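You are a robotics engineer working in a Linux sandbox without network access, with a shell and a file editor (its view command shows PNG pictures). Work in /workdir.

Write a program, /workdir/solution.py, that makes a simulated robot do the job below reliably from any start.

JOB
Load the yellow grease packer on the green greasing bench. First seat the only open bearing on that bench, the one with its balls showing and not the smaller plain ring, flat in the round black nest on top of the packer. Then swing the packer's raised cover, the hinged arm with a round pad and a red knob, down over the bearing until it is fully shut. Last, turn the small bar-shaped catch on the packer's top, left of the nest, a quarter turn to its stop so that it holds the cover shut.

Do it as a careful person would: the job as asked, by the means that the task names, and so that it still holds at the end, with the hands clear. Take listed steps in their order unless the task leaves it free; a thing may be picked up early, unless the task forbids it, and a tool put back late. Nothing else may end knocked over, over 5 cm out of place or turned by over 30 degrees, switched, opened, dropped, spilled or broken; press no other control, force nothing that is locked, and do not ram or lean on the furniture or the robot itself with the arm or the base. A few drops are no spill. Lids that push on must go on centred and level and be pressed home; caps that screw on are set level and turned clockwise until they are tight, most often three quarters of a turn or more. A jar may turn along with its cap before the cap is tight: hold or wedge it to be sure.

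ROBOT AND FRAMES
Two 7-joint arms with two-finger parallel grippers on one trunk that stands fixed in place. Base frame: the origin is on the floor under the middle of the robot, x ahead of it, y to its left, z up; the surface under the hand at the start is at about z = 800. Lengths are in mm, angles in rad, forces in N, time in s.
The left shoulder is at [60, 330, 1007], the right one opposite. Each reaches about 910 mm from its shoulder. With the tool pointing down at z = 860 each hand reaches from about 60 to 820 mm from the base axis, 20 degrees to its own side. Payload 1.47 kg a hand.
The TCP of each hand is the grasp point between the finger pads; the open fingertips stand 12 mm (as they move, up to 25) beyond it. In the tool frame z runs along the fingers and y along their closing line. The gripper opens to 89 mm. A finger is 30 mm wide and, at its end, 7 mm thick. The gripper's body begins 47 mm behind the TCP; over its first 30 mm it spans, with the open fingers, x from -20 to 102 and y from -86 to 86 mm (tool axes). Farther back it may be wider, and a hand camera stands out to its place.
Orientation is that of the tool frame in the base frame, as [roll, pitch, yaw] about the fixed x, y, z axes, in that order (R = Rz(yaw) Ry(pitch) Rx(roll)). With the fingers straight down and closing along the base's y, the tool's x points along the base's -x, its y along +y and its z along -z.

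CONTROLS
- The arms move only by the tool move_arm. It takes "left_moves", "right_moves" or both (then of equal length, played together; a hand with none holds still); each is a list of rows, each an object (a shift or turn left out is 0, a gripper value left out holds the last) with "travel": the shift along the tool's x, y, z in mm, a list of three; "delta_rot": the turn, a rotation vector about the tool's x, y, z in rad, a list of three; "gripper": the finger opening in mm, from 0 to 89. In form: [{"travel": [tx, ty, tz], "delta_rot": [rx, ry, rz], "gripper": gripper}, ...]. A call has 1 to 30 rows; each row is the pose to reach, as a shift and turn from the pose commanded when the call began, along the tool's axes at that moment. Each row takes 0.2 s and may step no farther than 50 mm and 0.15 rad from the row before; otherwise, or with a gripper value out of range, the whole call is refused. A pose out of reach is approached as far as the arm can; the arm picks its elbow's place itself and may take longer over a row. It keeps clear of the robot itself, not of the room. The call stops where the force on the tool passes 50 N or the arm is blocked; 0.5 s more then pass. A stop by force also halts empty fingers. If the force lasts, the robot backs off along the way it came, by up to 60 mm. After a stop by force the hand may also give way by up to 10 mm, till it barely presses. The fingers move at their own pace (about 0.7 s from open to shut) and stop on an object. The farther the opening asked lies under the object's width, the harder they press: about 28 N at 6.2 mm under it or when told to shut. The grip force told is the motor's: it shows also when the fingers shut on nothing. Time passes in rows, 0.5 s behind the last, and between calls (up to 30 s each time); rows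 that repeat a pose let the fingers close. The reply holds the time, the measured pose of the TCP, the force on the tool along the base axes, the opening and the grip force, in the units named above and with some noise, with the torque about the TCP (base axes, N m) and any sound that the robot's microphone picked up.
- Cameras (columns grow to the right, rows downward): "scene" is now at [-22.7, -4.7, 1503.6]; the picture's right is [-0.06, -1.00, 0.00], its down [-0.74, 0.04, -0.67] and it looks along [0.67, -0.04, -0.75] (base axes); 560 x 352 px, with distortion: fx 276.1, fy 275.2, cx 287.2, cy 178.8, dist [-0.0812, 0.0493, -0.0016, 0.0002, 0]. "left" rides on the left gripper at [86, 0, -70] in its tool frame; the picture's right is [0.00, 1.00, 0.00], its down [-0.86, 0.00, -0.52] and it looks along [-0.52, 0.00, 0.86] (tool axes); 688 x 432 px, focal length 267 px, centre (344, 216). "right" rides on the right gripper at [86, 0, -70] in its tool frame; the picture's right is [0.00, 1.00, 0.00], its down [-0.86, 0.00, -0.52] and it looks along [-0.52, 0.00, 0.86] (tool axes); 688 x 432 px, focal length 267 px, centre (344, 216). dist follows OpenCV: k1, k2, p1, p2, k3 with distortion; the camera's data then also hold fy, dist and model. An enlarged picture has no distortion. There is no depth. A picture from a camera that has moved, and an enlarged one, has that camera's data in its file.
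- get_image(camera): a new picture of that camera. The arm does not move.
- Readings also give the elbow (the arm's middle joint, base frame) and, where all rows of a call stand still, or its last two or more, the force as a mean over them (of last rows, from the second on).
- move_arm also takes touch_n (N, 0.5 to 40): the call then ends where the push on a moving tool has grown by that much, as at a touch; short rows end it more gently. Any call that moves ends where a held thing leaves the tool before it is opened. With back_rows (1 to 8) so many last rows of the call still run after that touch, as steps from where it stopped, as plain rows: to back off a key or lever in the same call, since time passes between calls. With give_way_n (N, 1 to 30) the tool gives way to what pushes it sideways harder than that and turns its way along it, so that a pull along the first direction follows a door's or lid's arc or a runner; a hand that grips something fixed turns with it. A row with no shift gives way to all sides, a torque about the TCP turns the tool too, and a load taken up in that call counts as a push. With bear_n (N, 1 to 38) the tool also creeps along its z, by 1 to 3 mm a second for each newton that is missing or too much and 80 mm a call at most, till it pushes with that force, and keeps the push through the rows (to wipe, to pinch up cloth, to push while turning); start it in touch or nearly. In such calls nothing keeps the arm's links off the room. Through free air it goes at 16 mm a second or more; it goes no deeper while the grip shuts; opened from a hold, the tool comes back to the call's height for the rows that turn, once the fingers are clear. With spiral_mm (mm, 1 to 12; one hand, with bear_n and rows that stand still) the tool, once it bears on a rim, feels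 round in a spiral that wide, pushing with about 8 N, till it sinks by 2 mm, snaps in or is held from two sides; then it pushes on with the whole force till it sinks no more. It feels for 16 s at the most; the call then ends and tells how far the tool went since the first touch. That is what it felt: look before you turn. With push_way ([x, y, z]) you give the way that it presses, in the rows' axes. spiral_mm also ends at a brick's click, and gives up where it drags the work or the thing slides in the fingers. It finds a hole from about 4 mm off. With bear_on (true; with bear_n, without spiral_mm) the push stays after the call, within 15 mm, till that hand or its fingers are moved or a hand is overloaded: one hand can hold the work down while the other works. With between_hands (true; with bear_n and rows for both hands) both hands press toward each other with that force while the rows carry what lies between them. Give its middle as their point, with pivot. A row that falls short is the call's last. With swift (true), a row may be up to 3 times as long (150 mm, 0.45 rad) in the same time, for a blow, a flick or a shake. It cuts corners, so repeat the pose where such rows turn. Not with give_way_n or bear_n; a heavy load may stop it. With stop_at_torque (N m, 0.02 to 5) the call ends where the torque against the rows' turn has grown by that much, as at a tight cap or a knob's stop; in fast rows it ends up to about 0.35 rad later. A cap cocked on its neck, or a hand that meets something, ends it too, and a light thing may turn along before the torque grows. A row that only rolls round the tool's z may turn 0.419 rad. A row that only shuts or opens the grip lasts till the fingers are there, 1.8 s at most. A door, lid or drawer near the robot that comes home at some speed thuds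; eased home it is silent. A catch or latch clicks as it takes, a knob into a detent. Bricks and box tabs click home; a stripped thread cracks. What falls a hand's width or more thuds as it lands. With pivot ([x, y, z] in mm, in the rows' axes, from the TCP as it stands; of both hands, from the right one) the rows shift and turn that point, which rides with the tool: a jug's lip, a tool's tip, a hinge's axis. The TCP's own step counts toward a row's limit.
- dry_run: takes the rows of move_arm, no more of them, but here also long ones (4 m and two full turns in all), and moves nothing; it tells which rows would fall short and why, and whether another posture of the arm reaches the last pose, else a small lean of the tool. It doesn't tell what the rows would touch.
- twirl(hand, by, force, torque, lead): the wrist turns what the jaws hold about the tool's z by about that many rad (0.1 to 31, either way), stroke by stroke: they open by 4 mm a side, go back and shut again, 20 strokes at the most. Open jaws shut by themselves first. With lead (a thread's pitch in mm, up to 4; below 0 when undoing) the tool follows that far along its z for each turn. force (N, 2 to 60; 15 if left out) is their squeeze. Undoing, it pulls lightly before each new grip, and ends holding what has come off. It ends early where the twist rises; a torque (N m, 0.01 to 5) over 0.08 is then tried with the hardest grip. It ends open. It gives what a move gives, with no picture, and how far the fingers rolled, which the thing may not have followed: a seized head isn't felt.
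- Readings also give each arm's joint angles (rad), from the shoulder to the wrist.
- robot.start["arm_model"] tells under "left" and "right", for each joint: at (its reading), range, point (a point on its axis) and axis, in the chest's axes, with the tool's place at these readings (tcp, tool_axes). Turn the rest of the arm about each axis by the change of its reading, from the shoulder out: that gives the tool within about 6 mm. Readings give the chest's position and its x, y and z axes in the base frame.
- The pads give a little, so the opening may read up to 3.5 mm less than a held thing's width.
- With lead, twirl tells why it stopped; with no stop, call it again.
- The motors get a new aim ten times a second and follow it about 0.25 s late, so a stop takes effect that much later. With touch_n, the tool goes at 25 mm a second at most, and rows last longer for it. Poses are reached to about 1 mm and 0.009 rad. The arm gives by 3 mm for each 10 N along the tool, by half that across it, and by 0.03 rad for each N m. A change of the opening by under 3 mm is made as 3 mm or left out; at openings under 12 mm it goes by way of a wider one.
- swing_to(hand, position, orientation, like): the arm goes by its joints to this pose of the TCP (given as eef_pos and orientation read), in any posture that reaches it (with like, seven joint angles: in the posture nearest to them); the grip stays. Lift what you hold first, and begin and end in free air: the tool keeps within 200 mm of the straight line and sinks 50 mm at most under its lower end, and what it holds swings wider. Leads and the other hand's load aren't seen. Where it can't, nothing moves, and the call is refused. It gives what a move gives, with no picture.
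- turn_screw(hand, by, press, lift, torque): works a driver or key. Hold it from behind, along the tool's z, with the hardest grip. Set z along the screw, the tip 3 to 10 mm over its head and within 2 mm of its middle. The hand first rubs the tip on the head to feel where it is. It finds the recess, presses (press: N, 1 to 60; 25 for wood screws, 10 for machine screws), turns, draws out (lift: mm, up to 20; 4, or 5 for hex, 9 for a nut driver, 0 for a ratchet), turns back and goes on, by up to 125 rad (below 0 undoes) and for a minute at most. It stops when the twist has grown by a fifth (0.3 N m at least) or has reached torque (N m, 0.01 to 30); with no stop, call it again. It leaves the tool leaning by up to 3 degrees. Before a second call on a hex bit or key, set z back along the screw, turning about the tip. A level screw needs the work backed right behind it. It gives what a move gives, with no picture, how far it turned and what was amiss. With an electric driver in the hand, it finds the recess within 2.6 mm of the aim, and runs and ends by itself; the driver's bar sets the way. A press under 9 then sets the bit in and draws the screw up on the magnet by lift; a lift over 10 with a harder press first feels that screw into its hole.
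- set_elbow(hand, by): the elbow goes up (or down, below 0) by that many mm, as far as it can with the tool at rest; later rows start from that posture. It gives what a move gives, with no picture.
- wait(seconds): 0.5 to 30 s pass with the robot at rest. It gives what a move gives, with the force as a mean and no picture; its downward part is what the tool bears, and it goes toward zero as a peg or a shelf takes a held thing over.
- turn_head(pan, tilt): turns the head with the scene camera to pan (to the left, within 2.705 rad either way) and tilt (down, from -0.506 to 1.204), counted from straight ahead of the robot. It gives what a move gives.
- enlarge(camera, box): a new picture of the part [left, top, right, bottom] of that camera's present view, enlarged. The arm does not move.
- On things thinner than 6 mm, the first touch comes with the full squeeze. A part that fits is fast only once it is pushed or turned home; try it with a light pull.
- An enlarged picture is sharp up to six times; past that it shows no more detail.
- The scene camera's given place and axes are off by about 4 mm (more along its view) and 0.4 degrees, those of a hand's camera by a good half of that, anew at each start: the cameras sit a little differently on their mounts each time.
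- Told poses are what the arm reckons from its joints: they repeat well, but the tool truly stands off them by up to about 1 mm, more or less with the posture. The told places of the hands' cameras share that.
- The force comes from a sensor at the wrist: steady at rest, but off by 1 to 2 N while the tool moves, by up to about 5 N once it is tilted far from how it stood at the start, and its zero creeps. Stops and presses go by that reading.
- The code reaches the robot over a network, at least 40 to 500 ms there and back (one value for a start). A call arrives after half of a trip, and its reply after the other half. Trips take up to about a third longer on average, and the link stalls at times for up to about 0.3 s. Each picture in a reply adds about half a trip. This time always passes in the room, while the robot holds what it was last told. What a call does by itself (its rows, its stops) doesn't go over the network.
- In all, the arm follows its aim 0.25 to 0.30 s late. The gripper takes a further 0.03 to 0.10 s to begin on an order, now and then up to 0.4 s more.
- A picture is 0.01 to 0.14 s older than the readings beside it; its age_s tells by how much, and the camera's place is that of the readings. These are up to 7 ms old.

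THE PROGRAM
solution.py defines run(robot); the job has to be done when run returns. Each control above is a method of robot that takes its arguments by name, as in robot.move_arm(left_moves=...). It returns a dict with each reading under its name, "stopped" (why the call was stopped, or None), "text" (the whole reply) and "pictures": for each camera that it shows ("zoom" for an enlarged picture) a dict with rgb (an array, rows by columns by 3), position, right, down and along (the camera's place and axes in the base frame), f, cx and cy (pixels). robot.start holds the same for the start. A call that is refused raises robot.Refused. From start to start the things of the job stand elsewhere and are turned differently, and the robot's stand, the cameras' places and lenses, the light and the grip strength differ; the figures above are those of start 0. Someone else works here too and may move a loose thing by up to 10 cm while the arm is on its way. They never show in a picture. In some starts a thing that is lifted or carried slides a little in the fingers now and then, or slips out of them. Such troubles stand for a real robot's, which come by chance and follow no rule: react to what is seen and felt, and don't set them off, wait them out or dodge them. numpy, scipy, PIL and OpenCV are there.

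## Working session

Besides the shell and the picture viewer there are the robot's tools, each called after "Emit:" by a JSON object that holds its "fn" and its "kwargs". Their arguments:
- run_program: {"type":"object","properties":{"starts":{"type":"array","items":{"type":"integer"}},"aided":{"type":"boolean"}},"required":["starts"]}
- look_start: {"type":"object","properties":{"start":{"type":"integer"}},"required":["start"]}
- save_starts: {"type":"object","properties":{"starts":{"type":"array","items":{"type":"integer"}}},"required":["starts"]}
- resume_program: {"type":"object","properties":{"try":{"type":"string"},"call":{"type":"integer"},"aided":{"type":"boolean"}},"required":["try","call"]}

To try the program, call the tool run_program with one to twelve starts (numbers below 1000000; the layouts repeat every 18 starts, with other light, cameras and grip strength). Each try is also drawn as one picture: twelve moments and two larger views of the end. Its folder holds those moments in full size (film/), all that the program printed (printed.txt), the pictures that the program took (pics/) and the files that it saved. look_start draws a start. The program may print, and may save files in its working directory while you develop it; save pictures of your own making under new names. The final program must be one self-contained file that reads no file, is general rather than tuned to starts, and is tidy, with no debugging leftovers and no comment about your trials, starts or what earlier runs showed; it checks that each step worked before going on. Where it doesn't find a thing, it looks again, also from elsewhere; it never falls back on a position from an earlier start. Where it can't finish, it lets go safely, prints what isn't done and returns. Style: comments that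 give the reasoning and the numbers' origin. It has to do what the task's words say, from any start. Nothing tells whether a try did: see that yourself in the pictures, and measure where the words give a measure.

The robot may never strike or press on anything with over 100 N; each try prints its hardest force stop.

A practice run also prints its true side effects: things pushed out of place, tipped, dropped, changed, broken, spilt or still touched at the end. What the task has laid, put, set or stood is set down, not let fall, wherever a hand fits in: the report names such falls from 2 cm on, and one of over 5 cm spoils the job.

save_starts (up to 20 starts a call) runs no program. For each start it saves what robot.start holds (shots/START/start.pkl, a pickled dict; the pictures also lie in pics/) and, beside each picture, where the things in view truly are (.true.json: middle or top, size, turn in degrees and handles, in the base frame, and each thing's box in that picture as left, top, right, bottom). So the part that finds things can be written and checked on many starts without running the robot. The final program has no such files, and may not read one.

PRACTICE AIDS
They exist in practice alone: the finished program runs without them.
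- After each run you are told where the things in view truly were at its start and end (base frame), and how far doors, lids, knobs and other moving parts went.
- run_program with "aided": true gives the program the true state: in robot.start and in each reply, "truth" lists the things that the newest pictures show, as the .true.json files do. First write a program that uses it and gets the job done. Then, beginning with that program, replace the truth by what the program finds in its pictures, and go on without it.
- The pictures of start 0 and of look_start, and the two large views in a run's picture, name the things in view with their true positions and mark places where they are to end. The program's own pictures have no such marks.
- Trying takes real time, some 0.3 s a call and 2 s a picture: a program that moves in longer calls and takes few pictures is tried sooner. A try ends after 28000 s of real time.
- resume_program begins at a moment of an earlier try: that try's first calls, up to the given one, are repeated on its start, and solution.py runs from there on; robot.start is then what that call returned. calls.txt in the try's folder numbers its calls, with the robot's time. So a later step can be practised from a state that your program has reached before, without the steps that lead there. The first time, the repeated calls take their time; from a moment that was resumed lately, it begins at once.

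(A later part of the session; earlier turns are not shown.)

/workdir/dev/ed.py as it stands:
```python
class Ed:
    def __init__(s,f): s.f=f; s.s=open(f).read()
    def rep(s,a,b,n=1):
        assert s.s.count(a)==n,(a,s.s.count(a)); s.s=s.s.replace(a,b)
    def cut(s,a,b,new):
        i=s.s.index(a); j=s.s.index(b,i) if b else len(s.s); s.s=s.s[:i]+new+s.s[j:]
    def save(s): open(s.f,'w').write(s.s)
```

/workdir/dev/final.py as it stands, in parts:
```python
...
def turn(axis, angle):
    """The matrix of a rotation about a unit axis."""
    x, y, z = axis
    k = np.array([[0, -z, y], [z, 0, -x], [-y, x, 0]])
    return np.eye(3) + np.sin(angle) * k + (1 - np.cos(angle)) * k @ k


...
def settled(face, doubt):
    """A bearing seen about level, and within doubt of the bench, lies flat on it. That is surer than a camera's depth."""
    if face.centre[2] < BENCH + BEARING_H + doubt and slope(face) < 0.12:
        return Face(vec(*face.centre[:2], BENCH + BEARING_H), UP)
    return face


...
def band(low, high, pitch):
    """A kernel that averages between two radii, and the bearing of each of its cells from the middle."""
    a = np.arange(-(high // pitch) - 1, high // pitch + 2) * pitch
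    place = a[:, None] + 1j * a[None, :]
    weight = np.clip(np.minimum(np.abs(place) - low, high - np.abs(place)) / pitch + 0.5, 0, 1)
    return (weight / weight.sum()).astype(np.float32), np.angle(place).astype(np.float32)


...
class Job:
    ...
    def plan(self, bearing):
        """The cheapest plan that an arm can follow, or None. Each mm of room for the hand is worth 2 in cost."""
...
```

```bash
            return (np.linalg.norm(hits - centre, axis=1) - wanted) / doubt

        # The Cauchy loss discounts spokes that caught a ball, a glint or a finger.
        result = least_squares(misses, np.zeros(3 if level else 5), loss="cauchy", f_scale=0.8 * reach, max_nfev=30)
        face = moved(result.x)
    return face, np.sum(np.abs(result.fun) < 1.6) / best.size


def find_bearing(picture, around):
    """The bearing's top face within some 20 mm of where it is expected, or None.

    Other round things can match two of its four circles, that is half of the spokes. So a fit needs about two thirds
    of them, and one with less than 78 % is first compared with fits that begin at other depths and tilts.
    """
    def spot(centre, normal):
        points = grid(centre, BEARING_R + 22, BEARING_R + 22, 1.2, normal)
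        score, place = peak(np.minimum(*ring_scores(picture, points)), points)
        return score, Face(place, normal)

    def fit(start):  # the reach is about half the way to the neighbouring circle
        return fit_circles(picture, start, BEARING_EDGES, (2.2, 2.2, 1.6, 1.6), any_edge)

    _, start = spot(*around)
    face, share = fit(start)
    if share < 0.78:
        sight = unit(start.centre - picture.eye)
        normals = [UP] + [turn(turn(UP, way)[0], tilt) @ UP for tilt in (0.2, 0.4) for way in np.arange(8) * np.pi / 4]
        spots = [spot(start.centre + depth * sight, normal) for depth in (-7, 0, 7) for normal in normals]
        for _, start in sorted(spots, key=lambda spot: -spot[0])[:8]:
            face, share = max((face, share), fit(start), key=lambda fit: fit[1])
            if share >= 0.78:
                break
    return face if share > 0.64 else None


def spot_nest(picture, around, half_x, half_y, pitch):
    """The rough middle of the nest's rim, or None: a black disc of the nest's size with yellow all round it."""
    points = grid(vec(around[0], around[1], BENCH + NEST_RIM - 4), half_x, half_y, pitch)
    view = np.nan_to_num(picture.colours(points, 0.3 * pitch))
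    yellow = yellowness(view) > 0.25
    if not yellow.any():
        return None
    black = ~yellow & (view.max(2) < 0.6 * np.median(view[yellow].max(1)))
    score, place = peak(summed(yellow, band(NEST_R + 7, NEST_R + 23, pitch)[0])
                        * summed(black, band(-9, NEST_R - 1, pitch)[0]), points)
    return place + 4 * UP if score > 0.45 else None  # two thirds of each; the catch and the pipe hide some yellow


def plate_heading(picture, nest, around, spread):
    """The packer's yaw: that at which the front edge of its dark plate, 86 mm before the nest, shows sharpest."""
    foot = vec(nest[0], nest[1], BENCH + 2)
    depths, places = np.arange(-100, -70, 0.5), np.linspace(-165, 95, 66)
    headings, scores = around + np.linspace(-spread, spread, 61), []
    for heading in headings:
        ahead, left, _ = turn(UP, heading).T
        colours = picture.colours(foot + depths[:, None, None] * ahead + places[:, None] * left)
        green = np.nan_to_num(colours[..., 1] - colours[..., 0]).clip(0, None).mean(1)
        scores.append((green[:-5] - green[5:]).max())
    return headings[np.argmax(scores)]


def is_red(picture, point):
    """Whether the knob, 22 mm wide, is about there. The packer's yellow has too much green to pass for it."""
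    facing = unit(picture.eye - point)
    red, green, blue = np.moveaxis(picture.colours(grid(point, 14, 14, 2, facing)), -1, 0)
    return np.mean(red > 1.8 * np.maximum(green, blue) + 5) > 0.1


# ---------------------------------------------------------------- Moving
# The hand, the arm and the bearing are covered with balls (x, y, z, radius), to be held against the fixtures' boxes.

class Pose(namedtuple("Pose", "p yaw lean")):
    """A pose of the TCP with the fingers closing along a level line.

    At yaw 0 that line is the base's y and the camera is on the robot's side; lean swings the fingertips forward.
    """

    @property
    def axes(self):
        return turn(UP, self.yaw) @ turn((0, 1, 0), -self.lean) @ np.diag([-1.0, 1.0, -1.0])

    def shifted(self, by):
        return self._replace(p=self.p + by)

    def backed(self, by):
        return self.shifted(-by * self.axes[:, 2])

    def at_height(self, z):
        return self.shifted((z - self.p[2]) * UP)

    def carry(self, balls):
        return np.c_[self.p + balls[:, :3] @ self.axes.T, balls[:, 3]]


def holding(point, at, yaw, lean):
    """The pose that brings a point of the tool's frame to a place in the base frame."""
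    pose = Pose(at, yaw, lean)
    return pose.shifted(-pose.axes @ point)


def between(a, b, step):
    """Poses from a to b, step mm and 0.12 rad apart at most: a row may go 50 mm and 0.15 rad."""
    count = max(np.linalg.norm(b.p - a.p) / step, np.hypot(b.yaw - a.yaw, b.lean - a.lean) / 0.12, 1)
    shares = np.linspace(0, 1, int(np.ceil(count)) + 1)[1:]
    return [Pose(*(u + s * (v - u) for u, v in zip(a, b))) for s in shares]


def tip_length(opening):
    """How far the fingertips stand beyond the TCP: their linkage swings them from 12 mm, open, to 25 mm, shut."""
    return np.interp(opening, [0, 22, 40, 58, 68, 76, 89], [25, 25.3, 24.5, 22, 19.6, 17.1, 12.6])


def hand_balls(opening):
    """The hand's outline in the tool's frame."""
    tip, half = tip_length(opening), opening / 2
    balls = [(91, 0, -79, 21), (68, 0, -97, 10), (50, 0, -110, 10)]  # the camera and its bracket
    balls += [(-46, 0, z, 21) for z in (-90, -106)]  # the gripper's back
    balls += [(0, 0, z, 42) for z in (-165, -195, -220)] + [(0, -48, -165, 12)]  # the flange
    for s in (-1, 1):
        balls += [(x, s * (half + 3.5), tip - 3.5, 3.5) for x in (-11.5, 0, 11.5)]  # a fingertip, 30 x 7
        balls += [(x, s * (half + 7), tip - d, 7) for x in (-9, 9) for d in (16, 27, 38)]  # its finger
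        balls += [(0, s * (half + y), tip - d, 10) for y, d in ((13, 49), (24, 62), (35, 75))]  # its linkage
        balls += [(0, s * y, -67, 20) for y in (12, 36)] + [(x, s * 36, -95, 18) for x in (-16, 16)]  # the body
        balls += [(0, s * 18, z, 39) for z in (-108, -135)]
    return np.array(balls, float)


def bearing_balls(face):
    first, second = basis(face.normal)
    radius = BEARING_H / 2
    middle = face.centre - radius * face.normal
    return np.array([(*(middle + (BEARING_R - radius) * (np.cos(a) * first + np.sin(a) * second)), radius)
                     for a in np.arange(12) * np.pi / 6])


class Packer:
    """The packer's frame, with the boxes of all that the arms must not touch."""

    def __init__(self, nest, yaw):
        self.boxes = dict(FIXTURES)
        self.stand(nest, yaw)

    def stand(self, nest, yaw):
        self.origin, self.yaw, self.axes = vec(nest[0], nest[1], BENCH), yaw, turn(UP, yaw)

    def place(self, *local):
        return self.origin + self.axes @ local

    def local(self, points):
        return (points - self.origin) @ self.axes

    def on_cover(self, part, angle):
        """Where a part of the cover is when that stands open by this angle."""
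        return self.place(*(HINGE + turn((0, 1, 0), angle) @ (-part[0], 0, part[1])))

    def note_ring(self, camera, centre):
        """Keeps one box for each camera, so that a wrong sighting by one can't hide the ring that another saw."""
        x, y, _ = self.local(centre)
        self.boxes[f"ring, {camera}"] = (x - RING_R, x + RING_R, y - RING_R, y + RING_R, 0, BEARING_H)

    def is_free(self, points):
        """Which of the points lie inside no fixture."""
        local = self.local(points)[..., None, :]
        boxes = np.array(list(FIXTURES.values()))
        return ~((local > boxes[:, ::2]) & (local < boxes[:, 1::2])).all(-1).any(-1)

    def clearance(self, balls, ignore=()):
        """The least gap between the balls and the boxes, but for boxes whose names begin with one of ignore."""
        boxes = np.array([box for name, box in self.boxes.items() if not name.startswith(ignore)], float)
        p = self.local(balls[:, :3])[:, None]
        return (np.linalg.norm(p - np.clip(p, boxes[:, ::2], boxes[:, 1::2]), axis=2) - balls[:, 3:]).min()


class Hand:
    """One arm with its gripper and camera: the latest readings, a model to plan with, and its moves."""

    def __init__(self, robot, side):
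        self.robot, self.side, self.sign = robot, side, 1 if side == "left" else -1
        model, chest = robot.start["arm_model"][side], np.array(robot.start["chest position"])
        self.rest, self.limits = np.array(model["at"]), np.array(model["range"])
        self.joint_points = np.array(model["point"]) + chest
        self.joint_axes = np.array([unit(np.array(axis, float)) for axis in model["axis"]])
        self.rest_tcp, self.rest_axes = np.array(model["tcp"]) + chest, np.array(model["tool_axes"]).T
        # High at its own side, the hand is out of the head's view and of the other arm's way.
        self.home = Pose(vec(270, self.sign * 420, 1180), self.sign * 0.9, 0.0)
        self.load = None  # the held bearing's top face, in the tool's frame
        self.note(robot.start, 0.0)
        # With the camera kept in the tool's frame, a part can be enlarged without a whole picture before it.
        self.mount = Picture(robot.start["pictures"][side])
        self.mount.eye, self.mount.axes = self.to_tool(self.mount.eye), self.mount.axes @ self.axes

    def note(self, reply, yaw):
        """Takes over a reply's readings. The yaw is counted on from the given one, so it doesn't jump at half a turn."""
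        self.axes = Rotation.from_euler("xyz", reply[f"{self.side}_orientation"]).as_matrix()
        closing = np.arctan2(-self.axes[0, 1], self.axes[1, 1])
        yaw += (closing - yaw + np.pi) % (2 * np.pi) - np.pi
        lean = np.arctan2(-self.axes[2, 0], -self.axes[2, 2])
        self.pose = Pose(np.array(reply[f"{self.side}_eef_pos"], float), yaw, lean)
        self.joints = np.array(reply[f"{self.side}_joint angles"], float)
        # The elbow's axis is level while the elbow is up. Planned ways may not let it sink much below where it is.
        self.swing_limit = max(0.6, abs(self.forward(self.joints)[3][3, 2]) + 0.25)
        self.opening = reply[f"{self.side}_gripper_width"]
        self.force = np.array(reply.get(f"{self.side}_mean force", reply[f"{self.side}_contact_force"]), float)
        self.twist = reply[f"{self.side}_ft_torque"][2]

    def to_tool(self, point):
        return (point - self.pose.p) @ self.axes

    def to_base(self, point):
        return self.pose.p + self.axes @ point

    def picture(self, point=None, half=0):
        """The camera's whole view, or an enlarged one of half mm round a point."""
        if point is None:
            return Picture(self.robot.get_image(camera=self.side)["pictures"][self.side])
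        box = self.mount.box(self.to_tool(point), half)
        return Picture(self.robot.enlarge(camera=self.side, box=box)["pictures"]["zoom"])

    def shape(self, opening):
        balls = hand_balls(opening)
        return balls if self.load is None else np.vstack([balls, bearing_balls(self.load)])

    def forward(self, joints):
        """The TCP, the tool's axes, and each joint's point and axis at these joint angles."""
        rot, shift, points, spins = np.eye(3), np.zeros(3), [], []
        for point, axis, angle in zip(self.joint_points, self.joint_axes, joints - self.rest):
            points.append(rot @ point + shift)
            spins.append(rot @ axis)
            own = turn(axis, angle)
            shift, rot = shift + rot @ (point - own @ point), rot @ own
        return rot @ self.rest_tcp + shift, rot @ self.rest_axes, np.array(points), np.array(spins)

    def solve(self, joints, pose):
        """Joint angles near the given ones that reach the pose with ease, or None (damped least squares)."""
        goal, free = pose.axes, np.ones(7)
        for _ in range(15):
            tcp, axes, points, spins = self.forward(joints)
            error = np.r_[(pose.p - tcp) / 300, np.cross(axes.T, goal.T).sum(0) / 2]  # 300 mm weigh as much as 1 rad
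            if np.abs(error).max() < 3e-3:
                # The arm follows badly when stretched (649 mm from shoulder to wrist) or with its wrist straight.
                easy = np.linalg.norm(points[4] - points[0]) < 638 and abs(spins[3, 2]) < self.swing_limit
                return joints if easy and joints[5] > 0.25 else None
            jacobian = np.vstack([np.cross(spins, tcp - points).T / 300, spins.T]) * free
            wanted = joints + jacobian.T @ np.linalg.solve(jacobian @ jacobian.T + 1e-3 * np.eye(6), error)
            joints = wanted.clip(self.limits[:, 0] + 0.04, self.limits[:, 1] - 0.04)
            free *= joints == wanted  # a joint at its limit takes no further part
        return None

    def arm_balls(self, joints):
        """The outline of the forearm and the wrist, which reach in between the freezer and the pump's lever."""
        _, _, points, spins = self.forward(joints)
        wrist, flange = points[4], points[6]
        fore = spins[4] * np.sign(spins[4] @ (points[3] - wrist))
        crown = flange + (wrist - flange) @ spins[6] * spins[6]
        balls = [(*(wrist + d * fore), 58) for d in range(0, 350, 50)]
        balls += [(*(wrist + d * fore + s * spins[5]), 50) for d in (0, 55, 110) for s in (-50, 50)]
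        return np.array(balls + [(*crown, 56), (*((crown + wrist) / 2), 56)])

    def room(self, packer, start, stops, shape, ignore):
        """The least clearance on straight ways through the stops, and the pose and joints at the end (None: no way)."""
        (pose, joints), least = start, WIDE
        for stop in stops:
            for row in between(pose, stop, 20):
                joints = self.solve(joints, row)
                if joints is None:
                    return 0.0, None
                least = min(least, packer.clearance(np.vstack([row.carry(shape), self.arm_balls(joints)]), ignore))
                if least <= 0:
                    return 0.0, None
            pose = stop
        return least, (pose, joints)

    def play(self, poses, grip=None, **options):
        """Moves through the poses, a row each, and watches the load. Returns whether the arm was stopped."""
        for first in range(0, len(poses), 24):  # 24 rows turn by less than half a turn, as a rotation vector must
            batch = poses[first:first + 24]
            rows = [{"travel": self.to_tool(pose.p).tolist(),
                     "delta_rot": Rotation.from_matrix(self.axes.T @ pose.axes).as_rotvec().tolist()}
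                    for pose in batch]
            if grip is not None:
                rows[0]["gripper"] = float(grip)
            reply = self.robot.move_arm(**{f"{self.side}_moves": rows}, **options)
            self.note(reply, (self.pose.yaw + batch[-1].yaw) / 2)
            if self.load is not None and (self.opening < HOLD + 4 or "left the" in (reply["stopped"] or "")):
                self.load = None
                raise Mishap("the bearing slipped out of the fingers")
            if reply["stopped"]:
                return True
            if np.linalg.norm(self.pose.p - batch[-1].p) > 10:
                raise Mishap(f"the {self.side} arm fell short of its goal")
        return False

    def feel(self, goal, force, step):
        """Goes toward the goal by step mm a row until it meets this force. Returns whether it did."""
        return self.play(between(self.pose, goal, step), touch_n=force)

    def move(self, *stops, grip=None):
        """Goes through free air, slower with a load. A repeated row at each corner keeps the arm from cutting it."""
        poses, last = [], self.pose
        for stop in stops:
            if poses:
                poses.append(last)
            poses += between(last, stop, 35 if self.load is None else 25)
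            last = stop
        if self.play(poses, grip):
            raise Mishap(f"the {self.side} arm was stopped on its way")

    def grip(self, opening):
        """Sets the fingers. The still rows also give the force as a mean."""
        rows = [{"gripper": float(opening)}] * 3
        self.note(self.robot.move_arm(**{f"{self.side}_moves": rows}), self.pose.yaw)

    def is_home(self):
        return np.linalg.norm(self.pose.p - self.home.p) < 20

    def look_at_load(self):
        """Measures how the bearing sits in the fingers. Returns its face in the base frame, or None."""
        expected = Face(self.to_base(self.load.centre), self.axes @ self.load.normal)
        face = find_bearing(self.picture(expected.centre, 48), expected)
        if face is not None:
            self.load = Face(self.to_tool(face.centre), face.normal @ self.axes)
        return face

    def underside(self):
        """The middle of the held bearing's underside in the tool's frame, and the lean at which that is level."""
        centre, normal = self.load
        return centre - BEARING_H * normal, np.arctan2(-normal[0], -normal[2])

    def let_go(self):
        self.load = None
        self.grip(OPEN)


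# ---------------------------------------------------------------- The job

class Job:
    def __init__(self, robot):
        self.robot = robot
        self.left, self.right = self.hands = Hand(robot, "left"), Hand(robot, "right")
        self.packer = None
        # The hand that has measured the nest also seats the bearing: its camera's own error of some millimetres is
        # then the same for both, and cancels.
        self.seater = self.nest = None
        self.catch_turned = 0.0

    # Getting about

    def route(self, hand, stops, opening, ignore=()):
        """The best way to the first stop: the clearance on it and through the other stops, and its corners.

        The ways are, in turn: straight, round by the aisle, 75 mm higher, and both. The first one is taken that has
        nearly as much room as its own ends allow.
        """
        packer, shape = self.packer, hand.shape(opening)

        def side_step(pose):  # low over the nest a finger stands beside the catch, so the hand comes from the right
            x, y, z = packer.local(pose.p)
            return [pose.shifted(packer.axes @ (-10, -25, 0))] if np.hypot(x, y) < 20 and z < 170 else []

        def in_aisle(pose):
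            return pose.shifted(min(0, AISLE_X - packer.local(pose.p)[0]) * packer.axes[:, 0])

        leaving, entering = side_step(hand.pose), side_step(stops[0])
        ends = [[hand.pose, *leaving][-1], [*entering, stops[0]][0]]
        high = [pose.at_height(max(pose.p[2], min(end.p[2] for end in ends) + 75)) for pose in ends]
        wanted = WIDE if hand.load is None else AMPLE
        enough = 0.8 * min(wanted, *(packer.clearance(pose.carry(shape), ignore) for pose in (hand.pose, stops[0])))
        best, best_way, arrival = 0.0, None, None
        for middle in ([], [*map(in_aisle, ends)], high, [high[0], *map(in_aisle, high), high[1]]):
            way = [*leaving, *middle, *entering]
            room, end = hand.room(packer, (hand.pose, hand.joints), [*way, stops[0]], shape, ignore)
            if room > best + 1:
                best, best_way, arrival = room, way, end
            if best > max(enough, TIGHT):
                break
        if arrival is not None:
            best = min(best, hand.room(packer, arrival, stops[1:], shape, ignore)[0])
        return best, best_way

    def can(self, hand, stops, opening, ignore=()):
        return self.route(hand, stops, opening, ignore)[0] > TIGHT

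    def travel(self, hand, goal, opening=None, ignore=()):
        """Takes a clear way to the goal. Only one arm at a time is over the work."""
        for other in self.hands:
            if other is not hand and goal is not hand.home:
                self.park(other)
        _, way = self.route(hand, [goal], hand.opening if opening is None else opening, ignore)
        if way is None:
            raise Mishap(f"the {hand.side} arm has no clear way")
        hand.move(*way, goal, grip=opening)

    def park(self, hand):
        if self.packer is not None and not hand.is_home():
            self.travel(hand, hand.home)

    def by_preference(self):
        return sorted(self.hands, key=lambda hand: hand is not self.seater)

    def over_nest(self, height, x=0, y=0):
        return Pose(self.packer.place(x, y, height), self.packer.yaw + SEAT_YAW, 0.0)

    # Finding things

    def head_view(self, pan):
        """A picture of the bench from its front edge to the packer; to the sides, that edge comes closer."""
        self.robot.turn_head(pan=pan, tilt=0.87 + 0.16 * abs(pan))
        return Picture(self.robot.get_image(camera="scene")["pictures"]["scene"])

    def find_packer(self):
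        """Finds the packer with the head, to about 10 mm, anywhere within the arms' reach."""
        for hand in self.hands:
            hand.move(hand.home)
        for pan in (0.0, 0.5, -0.5):
            picture = self.head_view(pan)
            nest = spot_nest(picture, (600, 0), 400, 550, 3.0)
            if nest is not None:
                heading = plate_heading(picture, nest, 0.0, 0.7)
                self.packer = Packer(nest, plate_heading(picture, nest, heading, 0.05))
                return
        raise Mishap("the packer is not to be seen")

    def measure_nest(self, bearing):
        """Measures the nest's rim with the hand that is nearer to the bearing.

        The first look is from well above the catch, which allows for the head's error. The second is from the pose in
        which the bearing will be brought, so that the arm's and the camera's errors are the same then.
        """
        packer = self.packer
        able = [hand for hand in self.hands if self.can(hand, [self.over_nest(135)], OPEN)]
        if not able:
            raise Mishap("neither hand reaches the nest")
        hand = min(able, key=lambda hand: np.linalg.norm(hand.joint_points[0] - bearing.centre))
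        self.travel(hand, self.over_nest(195, -50, -25), OPEN)
        picture = hand.picture()
        nest = spot_nest(picture, packer.origin, 110, 110, 1.5)
        if nest is not None:
            rim, share = fit_circles(picture, Face(nest, UP), [(NEST_R, 0)], (7, 3, 1.5), into_yellow, level=True)
        if nest is None or share < 0.4:  # of the near half, the camera sees the nest's black wall instead of the rim
            raise Mishap("the hand's camera doesn't show the nest")
        packer.stand(rim.centre, plate_heading(picture, rim.centre, packer.yaw, 0.04))
        self.travel(hand, self.over_nest(135))
        rim, share = fit_circles(hand.picture(rim.centre, 55), rim, [(NEST_R, 0)], (4, 2, 1.2), into_yellow, level=True)
        if share < 0.4:
            raise Mishap("the nest's rim is not clear in the picture")
        packer.stand(rim.centre, packer.yaw)
        self.seater, self.nest = hand, rim.centre

    def find_ring(self, camera, picture, points, bearing):
        """Notes the plain ring as an obstacle: it shows the bearing's inner circles without the outer ones."""
        inner, outer = ring_scores(picture, points)
        apart = np.linalg.norm((points - bearing.centre)[..., :2], axis=2) > BEARING_R + RING_R - 8
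        score, place = peak((inner - np.abs(outer) / 2) * (apart & self.packer.is_free(points)), points)
        if score > 0.3 and place[2] < BENCH + 30:
            self.packer.note_ring(camera, place)

    def locate(self, camera, picture, grids):
        """The bearing on one of the grids, or None. The four likeliest spots are enlarged till one passes the fit."""
        spots = []
        for points in grids:
            score = np.minimum(*ring_scores(picture, points)) * self.packer.is_free(points)
            for _ in range(3):
                spots.append(peak(score, points))
                score[np.linalg.norm(points - spots[-1][1], axis=2) < BEARING_R] = -1
        for _, place in sorted(spots, key=lambda spot: -spot[0])[:4]:
            zoom = self.robot.enlarge(camera=camera, box=picture.box(place, 55))["pictures"]["zoom"]
            bearing = find_bearing(Picture(zoom), Face(place, UP))
            if bearing is not None:
                self.find_ring(camera, picture, grids[0], bearing)
                return bearing
        return None

    def views(self):
        """Yields cameras with their pictures of the bench's middle, left and right: the head's, then a hand's."""
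        for pan, place in ((0.0, (-50, -25)), (0.5, (-220, 200)), (-0.5, (-220, -200))):
            for hand in self.hands:
                self.park(hand)
            yield "scene", self.head_view(pan)
            pose = self.over_nest(195, *place)
            for hand in self.by_preference():
                if self.can(hand, [pose], OPEN):
                    self.travel(hand, pose, OPEN)
                    yield hand.side, hand.picture()
                    break

    def sightings(self):
        """Yields the bearing's rough place from each view that shows it, on the bench or on top of the packer."""
        for hand in self.hands:
            self.packer.boxes.pop(f"ring, {hand.side}", None)
        bench = grid(self.packer.place(-100, 0, BEARING_H), 340, 650, 2.5)  # ends short of the neighbouring benches
        top = grid(self.packer.place(20, 0, NEST_RIM + 8), 140, 140, 2.5)
        for camera, picture in self.views():
            bearing = self.locate(camera, picture, (bench, top))
            if bearing is not None:
                # From afar the line of sight is sure and the depth is not, so the line is cut with the known height.
                sight = bearing.centre - picture.eye
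                centre, normal = settled(bearing, 22)
                yield Face(picture.eye + sight * (centre - picture.eye)[2] / sight[2], normal)

    # Fetching the bearing

    def grasps(self, bearing):
        """Yields grasps across the bearing's outer ring, with their costs.

        The fingertips take its upper 9 mm, so that its lower half can enter the 8 mm deep nest while it is held. Only
        an upright grasp by the seating hand can go there at once; any other relays it to a free spot first.
        """
        for hand, lean, angle in product(self.hands, (0.0, 0.2, 0.4, 0.6), np.arange(-0.9, 2.41, 0.15)):
            yaw = hand.sign * angle
            kind = "seat" if hand is self.seater and lean == 0 else "relay"
            pose = holding((15 * lean, 0, 21.5), bearing.centre - 8.5 * UP, self.packer.yaw + yaw, lean)
            cost = 25 * (kind == "relay") + 5 * (hand is not self.seater) + 10 * lean + 3 * abs(yaw - SEAT_YAW)
            cost += 100 * abs(bearing.normal @ pose.axes[:, 1])  # a tilted bearing is taken across its level line
            yield cost, Plan(kind, hand, OPEN, [pose.backed(90), pose.backed(30), pose])

    def slides(self, bearing):
        """Yields ways to draw the bearing out of the lane beside the freezer, where the open hand doesn't fit.

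        The shut fingertips go 4.5 mm deep into its bore, and it slides on the bench. These cost more than any grasp.
        """
        x, _, z = self.packer.local(bearing.centre)
        for end in (-150, -130, -110, -90, -70):
            path = [bearing.centre, self.packer.place(max(x - 15, end), LANE_Y, z), self.packer.place(end, LANE_Y, z)]
            swept = [bearing_balls(Face(p, UP)) for p in np.linspace(*path[1:], 12)]
            if end > x - 30 or self.packer.clearance(np.vstack(swept)) < TIGHT:
                continue
            # The fingertips are as wide as the bore; leaning, they enter it with one corner.
            for hand, lean, yaw in product(self.hands, (0.4, 0.5), np.arange(-0.3, 1.0, 0.05)):
                poses = [holding((10, 0, 25), p - 4.5 * UP, self.packer.yaw + yaw, lean) for p in path]
                yield 60 + end / 10, Plan("slide", hand, 0, [poses[0].backed(90), poses[0].backed(30), *poses])

    def plan(self, bearing):
        """The cheapest plan that an arm can follow, or None. Each mm of room for the hand is worth 2 in cost."""
        ignore, ranked = beneath(bearing), []
        for cost, plan in (*self.grasps(bearing), *self.slides(bearing)):
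            shape = hand_balls(plan.opening)
            room = self.packer.clearance(np.vstack([pose.carry(shape) for pose in plan.stops]), ignore)
            if room > TIGHT:
                ranked.append((cost - 2 * min(room, AMPLE), plan))
        ranked.sort(key=lambda option: option[0])
        return next((plan for _, plan in ranked if self.can(plan.hand, plan.stops, plan.opening, ignore)), None)

    def advance(self, bearing, plan):
        """Follows a plan for as long as the looks on the way bear it out. Returns where the bearing is afterwards."""
        hand, (far, near, *work), ignore = plan.hand, plan.stops, beneath(bearing)
        self.travel(hand, far, plan.opening, ignore)
        # The far look covers the 100 mm by which someone may have moved it. More than the head's error needs a new plan.
        seen = self.locate(hand.side, hand.picture(), [grid(bearing.centre, 165, 165, 1.5)])
        if seen is None:
            raise Mishap("the bearing is no longer where it was")
        seen = settled(seen, 9)
        shift = seen.centre - bearing.centre
        shape = hand.shape(hand.opening)
        if np.linalg.norm(shift) > 15 or self.packer.clearance(work[0].shifted(shift).carry(shape), ignore) < TIGHT:
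            return seen
        hand.move(near.shifted(shift))
        close = find_bearing(hand.picture(seen.centre, 55), seen) or seen
        if self.is_seated(close):
            return close
        # The rim's height is known, so what this camera made of it is its error in height.
        bias = (self.nest[2] - BENCH - NEST_RIM) * UP * (hand is self.seater)
        close = settled(close._replace(centre=close.centre - bias), 7)
        goal = work[0].shifted(close.centre - bearing.centre)
        moved = np.linalg.norm((close.centre - seen.centre)[:2]) > 6  # nearly the gap beside each finger
        if moved or (hand.feel(goal, 5, 5) and hand.pose.p[2] > goal.p[2] + 3):
            hand.move(far)
            return close
        if plan.kind == "slide":
            return self.slide(hand, close, [pose.at_height(hand.pose.p[2]) for pose in work[1:]])
        self.pick_up(hand, close)
        return self.seat(hand) if plan.kind == "seat" else self.set_down(hand)

    def slide(self, hand, bearing, stops):
        """Draws the bearing along till it is out or catches. It trails by the fingertips' 9 mm of play in its bore."""
        start = hand.pose.p
        for stop in stops:
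            if hand.feel(stop, 10, 5):
                break
        way = hand.pose.p - start
        hand.move(hand.pose.shifted(25 * UP), hand.pose.shifted(25 * UP).backed(60))
        return Face(bearing.centre + way * (1 - 9 / max(np.linalg.norm(way), 9)), UP)

    def pick_up(self, hand, bearing):
        """Grips the bearing and lifts it just over the plain ring's height, so that a slip would be a short fall."""
        hand.grip(HOLD)
        if not 2 * BEARING_R - 7 < hand.opening < 2 * BEARING_R + 4:  # the pads give by up to 3.5 mm
            raise Mishap("the fingers missed the bearing")
        hand.load = Face(hand.to_tool(bearing.centre) * (1, 0, 1), bearing.normal @ hand.axes)  # the fingers centre it
        hand.move(hand.pose.backed(32))

    def set_down(self, hand):
        """Sets the bearing down by touch on a free spot before the packer, or else where it is. Returns its place."""
        hand.look_at_load()
        foot, level = hand.underside()
        spots = [self.packer.place(x, y, 0) for x, y in product((-230, -310), (0, 90, -90, 180))]
        turns = (self.packer.yaw + SEAT_YAW, level), (hand.pose.yaw, level), (hand.pose.yaw, hand.pose.lean)
        for spot, (yaw, lean) in product(spots, turns):
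            down = holding(foot, spot, yaw, lean)
            free = self.packer.clearance(np.array([(*spot, BEARING_R + 40)])) > 0  # with room for the next grasp
            if free and self.can(hand, [down.shifted(28 * UP), down], OPEN):
                self.travel(hand, down.shifted(28 * UP))
                break
        hand.feel(hand.pose.shifted((BENCH - 10 - hand.to_base(foot)[2]) * UP), 3, 3)
        bearing = Face(hand.to_base(hand.load.centre), UP)
        hand.let_go()
        hand.move(hand.pose.backed(90))
        return settled(bearing, 15)

    # Seating it

    def is_seated(self, face, proud=2.5):
        """Whether the bearing is in the nest. On the rim it would stand 8 mm higher, half in it slope by 0.13."""
        offset = face.centre - self.nest - (NEST_FLOOR + BEARING_H - NEST_RIM) * UP
        return np.hypot(*offset[:2]) < 4 and offset[2] < proud and slope(face) < 0.06

    def seat(self, hand):
        """Carries the bearing to the nest and puts it in. Returns where it is afterwards.

        The fingers open only once the camera shows it level in the pocket. If it won't go in, or sits badly in the
        fingers, it is set down on the bench to be taken anew.
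        """
        packer, yaw = self.packer, self.packer.yaw + SEAT_YAW
        aside = turn(UP, yaw)[:, 1]
        foot, _ = hand.underside()
        if hand.to_base(foot)[2] < BENCH + 50:  # it stays low over the bench, and rises only just before the packer
            self.travel(hand, holding(foot, packer.place(-120, -35, 30), yaw, 0.0))
            hand.move(holding(foot, packer.place(-120, -35, NEST_RIM + 18), yaw, 0.0))
        self.travel(hand, holding(foot, self.nest + 18 * UP, yaw, 0.0))
        for offset in (0.0, 0.6, -0.6, 1.3, -1.3):  # sideways, in steps of about the pocket's play
            seen = hand.look_at_load()
            foot, level = hand.underside()
            # With more forward lean than this and tilt_in's own, the hand would come down on the catch.
            if not seen or not -0.13 < level < 0.09 or abs(foot[0]) > 10 or foot[2] < tip_length(hand.opening) + 3:
                break
            self.tilt_in(hand, self.nest + offset * aside, yaw)
            seen = hand.look_at_load()
            if seen and self.is_seated(seen, proud=5):  # the fingertips may rest on the rim before it is quite down
                hand.let_go()
                hand.move(self.over_nest(135))
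                seen = find_bearing(hand.picture(self.nest, 60), seen)
                if seen is None:
                    raise Mishap("the bearing is not to be seen in the nest")
                return seen
            hand.move(hand.pose.shifted(12 * UP), Pose(hand.pose.p + 20 * UP, yaw, 0.0))
        return self.set_down(hand)

    def tilt_in(self, hand, target, yaw):
        """Puts the bearing in edge first, since the pocket's play of 0.5 mm a side is less than the arm's accuracy.

        Tipped by 0.14 rad, its near edge hangs 4 mm low. That edge is dipped in 3 mm past its place and drawn back
        against the pocket's wall, which centres it; then the bearing is levelled about it and pressed down lightly.
        """
        ahead = turn(UP, yaw)[:, 0]
        foot, level = hand.underside()
        tipped = level + 0.14
        for _ in range(2):  # the second move takes up what the first one left over
            hand.move(holding(foot, target + 3 * ahead + 8 * UP, yaw, tipped))
        hand.feel(holding(foot, target + 3 * ahead + 0.6 * UP, yaw, tipped), 2.5, 1.5)
        hand.feel(hand.pose.shifted(-6 * ahead), 3, 0.5)
        edge = foot + BEARING_R * unit(np.cross(hand.load.normal, (0, 1, 0))) + 2 * hand.load.normal
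        at = hand.to_base(edge) - 0.6 * ahead  # keeps some 4 N against the wall
        hand.play([holding(edge, at, yaw, lean) for lean in np.linspace(tipped, level, 9)[1:]], touch_n=8)
        hand.feel(hand.pose.shifted(-9 * UP), 7, 1.5)

    def load_bearing(self):
        """Works on the bearing till it is seen seated. Where there is no plan for it, another view is taken."""
        for bearing in self.sightings():
            if self.seater is None:
                self.measure_nest(bearing)
            for _ in range(8):  # a slide, a relay and the seating, with as many again for changes of plan
                plan = self.plan(bearing)
                if plan is None:
                    break
                bearing = self.advance(bearing, plan)
                if self.is_seated(bearing):
                    return
            else:
                raise Mishap("the bearing would not go into the nest")
        raise Mishap("the open bearing is not to be seen where a hand can get at it")

    # The cover and the catch

    def swing_cover(self):
        """Holds the cover's arm, 24 mm wide, by its end and leads it all the way down, as it would fall by itself."""
        packer, ignore = self.packer, ("cover", "nest", "body")
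        # The last 0.12 rad go at 7 mm a second so that it lands softly; the arc runs on past shut to end by touch.
        angles = np.r_[np.linspace(RAISED, 0.13, 24), np.linspace(0.12, -0.07, 24)]
        # The hand leans in from the front at the top and is nearly upright at the end. The arm pivots between the pads.
        for top, hand in product((0.6, 0.7, 0.8, 0.9), self.by_preference()):
            arc = [holding((0, 0, 19), packer.on_cover(ARM_END, angle), packer.yaw, 0.2 + (top - 0.2) * angle / RAISED)
                   for angle in angles]
            if self.can(hand, [arc[0].backed(70), *arc], 32, ignore):
                break
        else:
            raise Mishap("neither hand reaches the cover")
        self.travel(hand, arc[0].backed(70), 45)
        if hand.feel(arc[0], 5, 5):
            raise Mishap("the fingers ran into the cover")
        hand.grip(45)
        free = hand.force
        hand.grip(19)
        if not 20 < hand.opening < 28:
            raise Mishap("the fingers missed the cover")
        # The side force that came with the grip tells how far the arc lies beside the cover's true plane.
        aside = packer.axes[:, 1]
        shift = (hand.pose.p - arc[0].p + GIVE * (hand.force - free)) @ aside * aside
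        arc = [pose.shifted(shift) for pose in arc]
        packer.boxes["cover, shut"] = SHUT_COVER  # till it is checked, the cover counts as being in both places
        if not hand.play(arc[:24]):
            hand.play([pose.shifted(hand.pose.p - arc[23].p) for pose in arc[24:]], touch_n=7)
        hand.grip(32)  # no wider, as the catch stands close by
        hand.move(hand.pose.backed(110))

    def check_cover(self):
        """The knob has to be seen at the shut cover's place, and felt there no more than 2 mm too high."""
        packer = self.packer
        knob = Pose(packer.on_cover(KNOB_END, 0) + tip_length(0) * UP, packer.yaw, 0.0)
        hand = min(self.hands, key=lambda hand: np.linalg.norm(hand.pose.p - knob.p))
        self.travel(hand, knob.backed(30), 0)
        shut = is_red(hand.picture(), packer.on_cover(KNOB, 0))
        shut = shut and hand.feel(knob.backed(-14), 4, 3) and hand.pose.p[2] < knob.p[2] + 2
        hand.move(knob.backed(45))
        if not shut:
            raise Mishap("the cover is not fully shut")
        del packer.boxes["cover"]

    def shut_cover(self):
        try:
            self.swing_cover()
        except Mishap:  # the cover may be down all the same; the check decides
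            self.recover()
        self.check_cover()

    def turn_catch(self):
        """Takes the catch's wing, 8 mm thick, from above and turns it counter-clockwise over the cover to its stop."""
        for hand, yaw in ((self.left, 0.0), (self.right, -np.pi), (self.right, 0.0), (self.left, np.pi)):
            zero = self.packer.yaw + yaw
            start = Pose(self.packer.place(*CATCH), zero + self.catch_turned, 0.0)
            if self.can(hand, [start.backed(45), start, start._replace(yaw=zero + 1.75)], 30, ("catch", "cover")):
                break
        else:
            raise Mishap("neither hand reaches the catch")
        self.travel(hand, start.backed(45), 30)
        if hand.feel(start, 5, 5):
            raise Mishap("the fingers landed on the catch")
        hand.grip(30)
        force, twist = hand.force, hand.twist
        hand.grip(3)
        if not 6 < hand.opening < 12:
            raise Mishap("the fingers missed the catch")
        stopped = False
        # The stages shorten toward the quarter turn, so that the stop is met slowly. The catch turns with about
        # 0.05 N m, and six times that is its stop.
        for angle in (0.4, 0.8, 1.2, 1.5, 1.6, 1.64, 1.68):
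            if angle > self.catch_turned and not stopped:
                axis = hand.pose.p + GIVE * (hand.force - force) * (1, 1, 0)  # yields to the side force on its pivot
                poses = [Pose(axis, yaw, 0.0) for yaw in np.linspace(hand.pose.yaw, zero + angle, 6)[1:]]
                stopped = hand.play(poses, stop_at_torque=0.3) or twist - hand.twist > 0.3
                self.catch_turned = min(hand.pose.yaw - zero, np.pi / 2)
        if not stopped or self.catch_turned < np.pi / 2 - 0.03:
            raise Mishap("the catch did not come to its stop")
        hand.grip(26)
        hand.move(hand.pose.backed(60))

    # When a step fails

    def recover(self):
        """Sets down a held bearing, lets go of anything else and backs the hands off along their fingers."""
        for hand in self.hands:
            with suppress(Mishap):
                if hand.load is not None:
                    hand.move(hand.pose.backed(15))
                    self.set_down(hand)
            with suppress(Mishap):
                if hand.load is None and not hand.is_home():
                    if hand.opening > 4:  # shut fingers hold nothing, and may be inside the bearing's bore
                        hand.grip(min(hand.opening + 18, OPEN))
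                    hand.move(hand.pose.backed(60))

    def attempt(self, name, step, tries):
        for left in reversed(range(tries)):
            try:
                return step()
            except Mishap as why:
                self.recover()
                if not left:
                    raise
                print(f"While {name}, {why}; beginning that step again.")


def run(robot):
    job = Job(robot)
    steps = [("finding the packer", job.find_packer, 2), ("seating the bearing", job.load_bearing, 6),
             ("shutting the cover", job.shut_cover, 3), ("turning the catch", job.turn_catch, 3)]
    try:
        while steps:
            job.attempt(*steps[0])
            steps.pop(0)
    except (Mishap, robot.Refused) as why:
        print(f"Not done: {', '.join(step[0] for step in steps)} ({why}).")
    for hand in job.hands:
        with suppress(Mishap, robot.Refused):
            job.park(hand)
EOF
cat > dev/cmp.py <<'EOF'
import ast,sys,difflib
def defs(f):
    t=ast.parse(open(f).read()); out={}
    def strip(n):
        for m in ast.walk(n):
            if isinstance(m,(ast.FunctionDef,ast.ClassDef,ast.Module)) and m.body and isinstance(m.body[0],ast.Expr) and isinstance(m.body[0].value,ast.Constant):
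                m.body=m.body[1:] or [ast.Pass()]
    strip(t)
    for n in t.body:
        if isinstance(n,ast.ClassDef):
            for m in n.body: out[n.name+'.'+getattr(m,'name','pass')]=ast.unparse(m)
        else: out[getattr(n,'name',ast.unparse(n)[:25])]=ast.unparse(n)
    return out
a,b=defs(sys.argv[1]),defs(sys.argv[2])
for k in {**a,**b}:
    if a.get(k)!=b.get(k):
        print('##',k); print('\n'.join(l for l in difflib.unified_diff(a.get(k,'').split('\n'),b.get(k,'').split('\n'),n=0,lineterm='') if l[0] in '+-' and l[:3] not in('+++','---')))
EOF
python3 dev/cmp.py dev/src.py dev/final.py; awk 'length>120{print FILENAME": "FNR": "length}' dev/final.py; python3 -m pyflakes dev/final.py 2>&1 | head; wc -l dev/final.py
python3 - <<'EOF'
import ast,re
s=open('/workdir/dev/final.py').read(); t=ast.parse(s)
names=[n.name for n in ast.walk(t) if isinstance(n,(ast.FunctionDef,ast.ClassDef))]+[m.id for n in t.body if isinstance(n,ast.Assign) for m in ast.walk(n.targets[0]) if isinstance(m,ast.Name)]
used=[n.id for n in ast.walk(t) if isinstance(n,ast.Name) and isinstance(n.ctx,ast.Load)]+[n.attr for n in ast.walk(t) if isinstance(n,ast.Attribute)]
print('unused',[n for n in names if n not in used])
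EOF
```

```text
## OPEN, HOLD = (76.0, 50.0)
-OPEN, HOLD = (76.0, 50.0)
+
## Job.__init__
-    self.packer = self.seater = self.nest = None
+    self.packer = None
+    self.seater = self.nest = None
## Job.seat
-    for offset in (0.0, 1.1, -1.1, 2.2, -2.2):
+    for offset in (0.0, 0.6, -0.6, 1.3, -1.3):
-        if not seen or abs(level) > 0.13 or abs(foot[0]) > 10 or (foot[2] < tip_length(hand.opening) + 3):
+        if not seen or not -0.13 < level < 0.09 or abs(foot[0]) > 10 or (foot[2] < tip_length(hand.opening) + 3):
## Job.tilt_in
-    tipped = level + 0.16
+    tipped = level + 0.14
-    hand.feel(holding(foot, target + 3 * ahead + 1.8 * UP, yaw, tipped), 2.5, 1.5)
+    hand.feel(holding(foot, target + 3 * ahead + 0.6 * UP, yaw, tipped), 2.5, 1.5)
## Job.attempt
-def attempt(self, step, tries):
+def attempt(self, name, step, tries):
-        except Mishap:
+        except Mishap as why:
+            print(f'While {name}, {why}; beginning that step again.')
## run
-            job.attempt(*steps[0][1:])
+            job.attempt(*steps[0])
## OPEN = 76.0
-
+OPEN = 76.0
## HOLD = 50.0
-
+HOLD = 50.0
dev/final.py: 91: 122
dev/final.py: 434: 121
dev/final.py: 788: 121
python3.13: No module named pyflakes
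1044 dev/final.py
unused ['run', '__init__', '__init__', '__init__', '__init__']
```

```bash
cd /workdir && python3 - <<'EOF'
import sys; sys.path.insert(0,'dev')
from ed import Ed
e=Ed('dev/final.py')
e.rep('"""A bearing seen about level, and within doubt of the bench, lies flat on it. That is surer than a camera\'s depth."""','"""A bearing seen about level and within doubt of the bench lies flat on it: surer than a camera\'s depth."""')
e.rep('"""Takes over a reply\'s readings. The yaw is counted on from the given one, so it doesn\'t jump at half a turn."""','"""Takes over a reply\'s readings. The yaw is counted on from the given one, not to jump at half a turn."""')
e.rep("# The far look covers the 100 mm by which someone may have moved it. More than the head's error needs a new plan.","# The far look covers the 100 mm by which someone may have moved it. Over 15 mm off, it needs a new plan.")
e.rep("and the bearing of each of its cells from the middle","and the direction of each of its cells from the middle")
e.save()
EOF
awk 'length>120{print FILENAME": "FNR": "length}' dev/final.py; cp dev/final.py dev/src.py; cat dev/src.py dev/wrap.py > solution.py; python3 -c "import ast;ast.parse(open('/workdir/solution.py').read())"
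```

```text
(no output)
```

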